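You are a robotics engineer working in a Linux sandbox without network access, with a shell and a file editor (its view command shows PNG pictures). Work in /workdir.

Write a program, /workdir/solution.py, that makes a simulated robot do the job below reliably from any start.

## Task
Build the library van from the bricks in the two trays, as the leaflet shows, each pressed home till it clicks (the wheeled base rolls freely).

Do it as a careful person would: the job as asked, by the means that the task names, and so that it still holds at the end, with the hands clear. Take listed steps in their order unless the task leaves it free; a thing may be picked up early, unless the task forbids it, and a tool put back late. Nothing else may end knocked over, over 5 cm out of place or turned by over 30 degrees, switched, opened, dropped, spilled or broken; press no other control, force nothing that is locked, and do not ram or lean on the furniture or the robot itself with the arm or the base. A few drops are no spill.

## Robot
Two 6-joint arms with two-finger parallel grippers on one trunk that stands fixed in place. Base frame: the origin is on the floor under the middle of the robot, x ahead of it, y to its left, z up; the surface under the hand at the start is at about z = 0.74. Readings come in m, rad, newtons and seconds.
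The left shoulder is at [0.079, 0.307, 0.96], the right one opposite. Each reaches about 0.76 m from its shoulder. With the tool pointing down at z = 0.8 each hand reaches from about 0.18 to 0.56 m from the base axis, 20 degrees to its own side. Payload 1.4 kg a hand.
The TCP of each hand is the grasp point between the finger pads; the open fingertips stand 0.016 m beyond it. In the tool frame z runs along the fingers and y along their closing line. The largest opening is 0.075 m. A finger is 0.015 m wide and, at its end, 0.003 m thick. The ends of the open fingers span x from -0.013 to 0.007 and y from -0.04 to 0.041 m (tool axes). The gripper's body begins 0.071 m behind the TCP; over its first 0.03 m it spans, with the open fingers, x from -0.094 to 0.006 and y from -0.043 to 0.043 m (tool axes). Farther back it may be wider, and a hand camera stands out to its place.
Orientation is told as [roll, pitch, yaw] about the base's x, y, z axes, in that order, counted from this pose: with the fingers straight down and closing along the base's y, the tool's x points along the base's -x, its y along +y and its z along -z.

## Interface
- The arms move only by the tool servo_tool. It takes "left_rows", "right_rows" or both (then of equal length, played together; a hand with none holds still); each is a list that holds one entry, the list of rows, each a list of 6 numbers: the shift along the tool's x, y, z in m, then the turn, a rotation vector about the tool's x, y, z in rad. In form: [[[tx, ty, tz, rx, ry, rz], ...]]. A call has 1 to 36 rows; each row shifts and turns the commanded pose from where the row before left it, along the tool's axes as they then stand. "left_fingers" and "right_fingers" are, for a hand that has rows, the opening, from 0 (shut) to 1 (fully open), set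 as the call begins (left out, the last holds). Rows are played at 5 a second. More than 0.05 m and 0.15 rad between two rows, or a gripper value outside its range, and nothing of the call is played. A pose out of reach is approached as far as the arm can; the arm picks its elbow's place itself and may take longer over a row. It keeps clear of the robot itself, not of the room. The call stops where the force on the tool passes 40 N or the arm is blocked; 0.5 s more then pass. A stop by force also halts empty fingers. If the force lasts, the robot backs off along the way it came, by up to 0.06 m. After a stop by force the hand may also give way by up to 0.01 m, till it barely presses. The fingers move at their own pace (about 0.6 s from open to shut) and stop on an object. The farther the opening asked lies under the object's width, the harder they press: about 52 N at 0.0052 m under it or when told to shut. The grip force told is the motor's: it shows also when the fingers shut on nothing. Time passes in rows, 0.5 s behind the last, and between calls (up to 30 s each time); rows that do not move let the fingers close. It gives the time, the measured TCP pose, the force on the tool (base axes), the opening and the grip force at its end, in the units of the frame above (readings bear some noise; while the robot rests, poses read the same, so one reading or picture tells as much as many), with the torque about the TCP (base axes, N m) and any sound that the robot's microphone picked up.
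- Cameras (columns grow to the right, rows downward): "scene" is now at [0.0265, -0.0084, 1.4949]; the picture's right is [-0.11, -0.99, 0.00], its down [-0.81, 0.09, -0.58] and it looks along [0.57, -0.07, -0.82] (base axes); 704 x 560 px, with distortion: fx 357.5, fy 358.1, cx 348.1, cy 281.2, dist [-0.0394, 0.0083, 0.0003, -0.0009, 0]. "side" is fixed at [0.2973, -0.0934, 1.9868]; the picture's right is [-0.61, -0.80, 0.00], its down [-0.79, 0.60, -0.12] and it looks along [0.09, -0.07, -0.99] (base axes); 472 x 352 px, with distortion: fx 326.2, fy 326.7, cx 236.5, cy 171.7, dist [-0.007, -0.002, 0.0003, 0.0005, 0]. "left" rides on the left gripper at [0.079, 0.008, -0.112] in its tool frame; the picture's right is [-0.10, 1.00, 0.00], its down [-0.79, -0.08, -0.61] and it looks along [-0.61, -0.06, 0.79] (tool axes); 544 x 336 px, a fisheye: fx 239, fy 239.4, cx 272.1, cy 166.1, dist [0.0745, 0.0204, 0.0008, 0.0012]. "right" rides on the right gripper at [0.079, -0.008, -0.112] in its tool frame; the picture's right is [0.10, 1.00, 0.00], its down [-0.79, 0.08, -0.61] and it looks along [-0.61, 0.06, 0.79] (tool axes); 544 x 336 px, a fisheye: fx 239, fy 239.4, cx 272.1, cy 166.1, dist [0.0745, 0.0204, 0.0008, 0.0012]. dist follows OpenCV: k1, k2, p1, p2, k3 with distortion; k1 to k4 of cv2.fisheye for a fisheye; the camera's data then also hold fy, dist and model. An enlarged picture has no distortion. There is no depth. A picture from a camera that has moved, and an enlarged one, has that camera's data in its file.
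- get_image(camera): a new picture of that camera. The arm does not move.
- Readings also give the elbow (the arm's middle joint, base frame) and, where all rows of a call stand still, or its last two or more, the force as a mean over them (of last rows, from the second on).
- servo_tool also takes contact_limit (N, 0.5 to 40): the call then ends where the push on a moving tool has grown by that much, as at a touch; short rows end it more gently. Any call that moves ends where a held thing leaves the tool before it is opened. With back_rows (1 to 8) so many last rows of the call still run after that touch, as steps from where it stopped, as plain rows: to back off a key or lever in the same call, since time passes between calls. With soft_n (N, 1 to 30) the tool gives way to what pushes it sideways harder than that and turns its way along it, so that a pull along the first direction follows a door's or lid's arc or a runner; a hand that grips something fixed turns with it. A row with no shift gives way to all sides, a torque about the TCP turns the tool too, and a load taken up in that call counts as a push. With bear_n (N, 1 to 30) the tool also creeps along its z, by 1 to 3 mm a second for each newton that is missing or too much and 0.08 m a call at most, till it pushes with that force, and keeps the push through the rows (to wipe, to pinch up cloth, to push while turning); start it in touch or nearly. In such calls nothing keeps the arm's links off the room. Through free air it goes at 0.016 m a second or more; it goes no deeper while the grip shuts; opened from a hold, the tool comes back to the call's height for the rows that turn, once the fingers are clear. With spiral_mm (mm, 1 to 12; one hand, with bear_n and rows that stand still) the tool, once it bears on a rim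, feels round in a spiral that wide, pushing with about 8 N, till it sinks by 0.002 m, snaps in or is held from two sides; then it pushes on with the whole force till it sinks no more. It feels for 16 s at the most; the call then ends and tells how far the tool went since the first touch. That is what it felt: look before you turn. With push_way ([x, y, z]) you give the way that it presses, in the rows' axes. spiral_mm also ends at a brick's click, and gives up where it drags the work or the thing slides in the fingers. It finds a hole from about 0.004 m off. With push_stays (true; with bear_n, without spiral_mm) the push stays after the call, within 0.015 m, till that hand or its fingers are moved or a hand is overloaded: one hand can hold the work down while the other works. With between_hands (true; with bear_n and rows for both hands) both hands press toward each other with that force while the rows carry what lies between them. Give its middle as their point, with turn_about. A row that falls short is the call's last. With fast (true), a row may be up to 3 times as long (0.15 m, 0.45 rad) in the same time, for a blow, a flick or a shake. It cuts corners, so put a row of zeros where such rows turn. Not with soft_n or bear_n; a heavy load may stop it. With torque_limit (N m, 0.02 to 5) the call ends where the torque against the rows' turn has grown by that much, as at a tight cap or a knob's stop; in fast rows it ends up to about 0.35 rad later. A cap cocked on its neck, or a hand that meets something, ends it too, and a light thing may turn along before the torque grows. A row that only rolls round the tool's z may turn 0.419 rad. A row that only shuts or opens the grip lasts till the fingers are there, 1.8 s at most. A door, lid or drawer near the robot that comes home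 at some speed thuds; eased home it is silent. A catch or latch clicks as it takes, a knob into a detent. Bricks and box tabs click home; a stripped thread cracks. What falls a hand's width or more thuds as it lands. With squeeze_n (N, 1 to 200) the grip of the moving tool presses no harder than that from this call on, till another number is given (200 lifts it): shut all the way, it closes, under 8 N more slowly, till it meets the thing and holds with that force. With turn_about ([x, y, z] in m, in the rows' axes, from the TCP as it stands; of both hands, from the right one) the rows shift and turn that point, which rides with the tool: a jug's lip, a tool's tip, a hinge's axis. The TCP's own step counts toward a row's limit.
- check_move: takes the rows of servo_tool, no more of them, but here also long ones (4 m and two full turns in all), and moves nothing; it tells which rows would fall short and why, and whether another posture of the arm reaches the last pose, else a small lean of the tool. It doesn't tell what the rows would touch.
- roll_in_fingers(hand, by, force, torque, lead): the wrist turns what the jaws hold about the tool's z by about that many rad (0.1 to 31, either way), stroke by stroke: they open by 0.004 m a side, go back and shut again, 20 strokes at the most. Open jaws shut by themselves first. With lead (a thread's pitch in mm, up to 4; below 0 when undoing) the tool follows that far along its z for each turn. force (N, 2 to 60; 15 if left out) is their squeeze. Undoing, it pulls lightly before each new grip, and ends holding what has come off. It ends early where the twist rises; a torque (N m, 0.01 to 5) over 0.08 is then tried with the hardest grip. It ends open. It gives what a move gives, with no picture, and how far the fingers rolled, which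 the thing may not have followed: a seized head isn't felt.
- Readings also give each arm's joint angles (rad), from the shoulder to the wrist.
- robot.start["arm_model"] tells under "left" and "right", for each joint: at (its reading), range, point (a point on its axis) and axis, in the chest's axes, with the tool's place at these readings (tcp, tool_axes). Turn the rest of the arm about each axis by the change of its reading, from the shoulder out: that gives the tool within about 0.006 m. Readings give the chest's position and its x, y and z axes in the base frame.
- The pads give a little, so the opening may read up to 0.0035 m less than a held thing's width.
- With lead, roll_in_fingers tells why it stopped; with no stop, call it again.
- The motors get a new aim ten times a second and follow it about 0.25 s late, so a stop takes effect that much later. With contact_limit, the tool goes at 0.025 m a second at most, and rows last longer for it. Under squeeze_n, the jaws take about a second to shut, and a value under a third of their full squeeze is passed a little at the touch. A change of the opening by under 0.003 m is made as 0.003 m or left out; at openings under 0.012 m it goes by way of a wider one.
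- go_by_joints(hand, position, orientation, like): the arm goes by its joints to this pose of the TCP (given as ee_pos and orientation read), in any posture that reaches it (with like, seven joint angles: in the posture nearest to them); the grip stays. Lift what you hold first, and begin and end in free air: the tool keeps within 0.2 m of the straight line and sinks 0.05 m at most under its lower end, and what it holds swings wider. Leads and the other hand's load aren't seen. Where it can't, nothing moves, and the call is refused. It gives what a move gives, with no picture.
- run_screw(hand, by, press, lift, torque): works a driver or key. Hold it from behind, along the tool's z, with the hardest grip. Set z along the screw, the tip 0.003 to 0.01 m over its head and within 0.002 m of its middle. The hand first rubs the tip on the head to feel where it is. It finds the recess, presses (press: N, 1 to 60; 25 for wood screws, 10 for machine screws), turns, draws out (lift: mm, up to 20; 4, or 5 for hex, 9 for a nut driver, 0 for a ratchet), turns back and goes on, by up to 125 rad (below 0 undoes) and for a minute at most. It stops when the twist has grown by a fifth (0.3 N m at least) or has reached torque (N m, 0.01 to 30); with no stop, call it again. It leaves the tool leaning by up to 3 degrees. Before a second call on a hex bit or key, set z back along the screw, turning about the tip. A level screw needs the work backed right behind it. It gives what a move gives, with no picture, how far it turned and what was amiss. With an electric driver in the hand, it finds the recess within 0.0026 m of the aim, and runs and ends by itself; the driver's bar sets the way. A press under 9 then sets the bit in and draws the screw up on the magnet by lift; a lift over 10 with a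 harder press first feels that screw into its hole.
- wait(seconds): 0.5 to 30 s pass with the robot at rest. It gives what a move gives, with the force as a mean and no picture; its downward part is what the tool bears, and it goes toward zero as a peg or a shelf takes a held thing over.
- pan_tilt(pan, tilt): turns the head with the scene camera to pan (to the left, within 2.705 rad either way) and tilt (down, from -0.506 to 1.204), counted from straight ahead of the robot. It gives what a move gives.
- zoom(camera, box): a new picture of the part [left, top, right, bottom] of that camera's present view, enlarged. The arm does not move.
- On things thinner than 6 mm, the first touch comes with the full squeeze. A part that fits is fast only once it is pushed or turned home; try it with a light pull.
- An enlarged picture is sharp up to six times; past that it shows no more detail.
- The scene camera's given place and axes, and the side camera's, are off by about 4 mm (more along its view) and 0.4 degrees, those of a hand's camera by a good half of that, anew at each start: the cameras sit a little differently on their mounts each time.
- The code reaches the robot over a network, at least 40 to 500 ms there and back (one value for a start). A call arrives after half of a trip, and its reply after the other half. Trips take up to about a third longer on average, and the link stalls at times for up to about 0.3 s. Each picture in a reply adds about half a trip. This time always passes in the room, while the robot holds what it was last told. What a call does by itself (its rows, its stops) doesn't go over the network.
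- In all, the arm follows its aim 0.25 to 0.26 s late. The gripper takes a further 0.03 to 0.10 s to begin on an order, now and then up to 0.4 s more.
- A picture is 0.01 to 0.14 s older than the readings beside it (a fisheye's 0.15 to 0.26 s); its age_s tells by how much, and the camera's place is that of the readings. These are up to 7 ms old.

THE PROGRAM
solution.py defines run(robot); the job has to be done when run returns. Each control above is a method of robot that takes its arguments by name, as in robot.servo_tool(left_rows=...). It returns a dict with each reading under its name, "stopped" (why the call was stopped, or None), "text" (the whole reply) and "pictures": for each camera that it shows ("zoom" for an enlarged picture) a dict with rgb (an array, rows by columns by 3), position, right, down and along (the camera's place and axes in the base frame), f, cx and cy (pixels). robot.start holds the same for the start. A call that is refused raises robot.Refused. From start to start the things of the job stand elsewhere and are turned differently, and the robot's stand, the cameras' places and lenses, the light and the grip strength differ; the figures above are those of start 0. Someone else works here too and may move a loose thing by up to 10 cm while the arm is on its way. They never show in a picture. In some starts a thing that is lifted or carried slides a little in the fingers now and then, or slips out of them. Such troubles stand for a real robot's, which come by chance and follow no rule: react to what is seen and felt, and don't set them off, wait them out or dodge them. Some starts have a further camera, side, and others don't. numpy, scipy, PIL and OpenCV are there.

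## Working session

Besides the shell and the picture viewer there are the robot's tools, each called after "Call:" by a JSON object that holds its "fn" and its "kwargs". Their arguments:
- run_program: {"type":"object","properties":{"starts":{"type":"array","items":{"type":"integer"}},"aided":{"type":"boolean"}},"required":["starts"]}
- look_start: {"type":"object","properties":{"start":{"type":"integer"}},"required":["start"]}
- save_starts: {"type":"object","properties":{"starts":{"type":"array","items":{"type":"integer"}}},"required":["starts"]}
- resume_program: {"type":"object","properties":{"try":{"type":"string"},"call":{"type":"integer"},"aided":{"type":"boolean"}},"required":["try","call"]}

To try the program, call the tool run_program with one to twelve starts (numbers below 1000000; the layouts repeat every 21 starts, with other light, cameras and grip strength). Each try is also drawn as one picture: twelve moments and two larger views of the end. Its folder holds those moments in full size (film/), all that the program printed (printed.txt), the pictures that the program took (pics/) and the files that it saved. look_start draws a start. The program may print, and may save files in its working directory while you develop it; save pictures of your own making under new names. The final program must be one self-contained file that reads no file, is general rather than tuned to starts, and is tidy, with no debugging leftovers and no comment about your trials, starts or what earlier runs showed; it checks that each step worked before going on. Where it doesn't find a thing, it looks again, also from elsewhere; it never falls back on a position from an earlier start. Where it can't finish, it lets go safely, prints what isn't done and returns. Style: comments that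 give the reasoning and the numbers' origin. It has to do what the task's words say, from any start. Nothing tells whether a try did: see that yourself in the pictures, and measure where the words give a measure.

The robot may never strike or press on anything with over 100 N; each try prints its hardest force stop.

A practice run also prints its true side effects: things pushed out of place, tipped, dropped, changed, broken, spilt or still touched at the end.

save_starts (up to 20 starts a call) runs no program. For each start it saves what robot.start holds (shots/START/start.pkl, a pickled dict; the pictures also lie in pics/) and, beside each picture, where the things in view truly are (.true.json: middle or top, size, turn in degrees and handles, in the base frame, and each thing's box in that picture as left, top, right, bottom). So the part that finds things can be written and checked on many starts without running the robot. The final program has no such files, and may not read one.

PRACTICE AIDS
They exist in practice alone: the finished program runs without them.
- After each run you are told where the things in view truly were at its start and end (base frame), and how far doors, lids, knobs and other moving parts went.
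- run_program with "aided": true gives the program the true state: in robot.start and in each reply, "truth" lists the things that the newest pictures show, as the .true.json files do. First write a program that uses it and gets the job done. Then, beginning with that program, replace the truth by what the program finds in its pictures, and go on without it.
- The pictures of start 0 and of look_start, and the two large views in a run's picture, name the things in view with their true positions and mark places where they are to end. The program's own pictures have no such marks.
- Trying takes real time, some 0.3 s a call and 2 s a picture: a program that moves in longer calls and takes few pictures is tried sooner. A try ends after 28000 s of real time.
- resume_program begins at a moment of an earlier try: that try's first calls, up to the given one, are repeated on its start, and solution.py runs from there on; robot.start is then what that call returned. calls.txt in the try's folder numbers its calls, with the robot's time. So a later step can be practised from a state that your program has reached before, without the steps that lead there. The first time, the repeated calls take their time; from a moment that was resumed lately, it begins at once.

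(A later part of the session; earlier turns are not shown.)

View /tmp/m250.png

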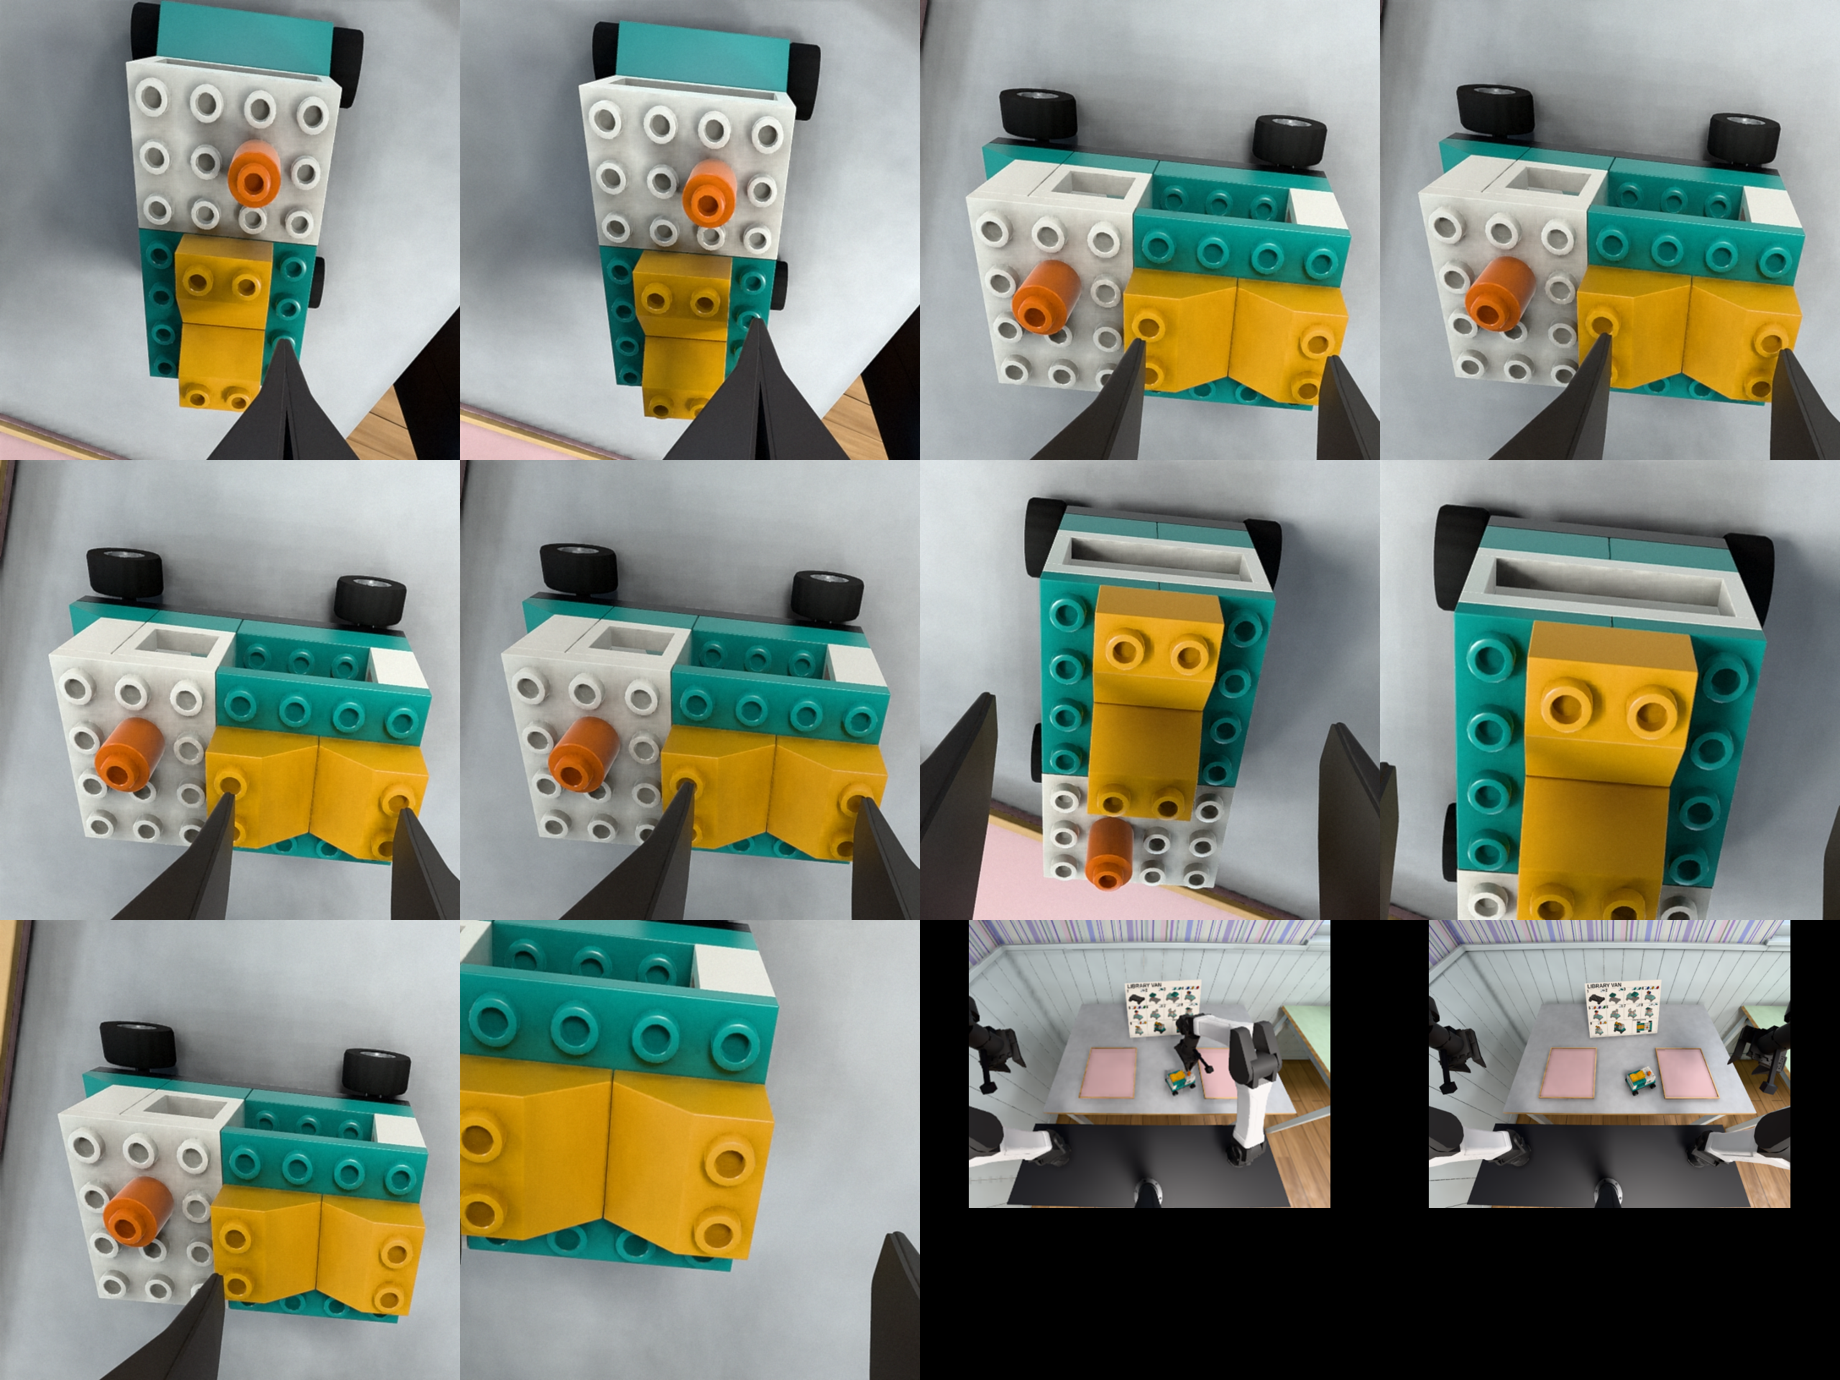

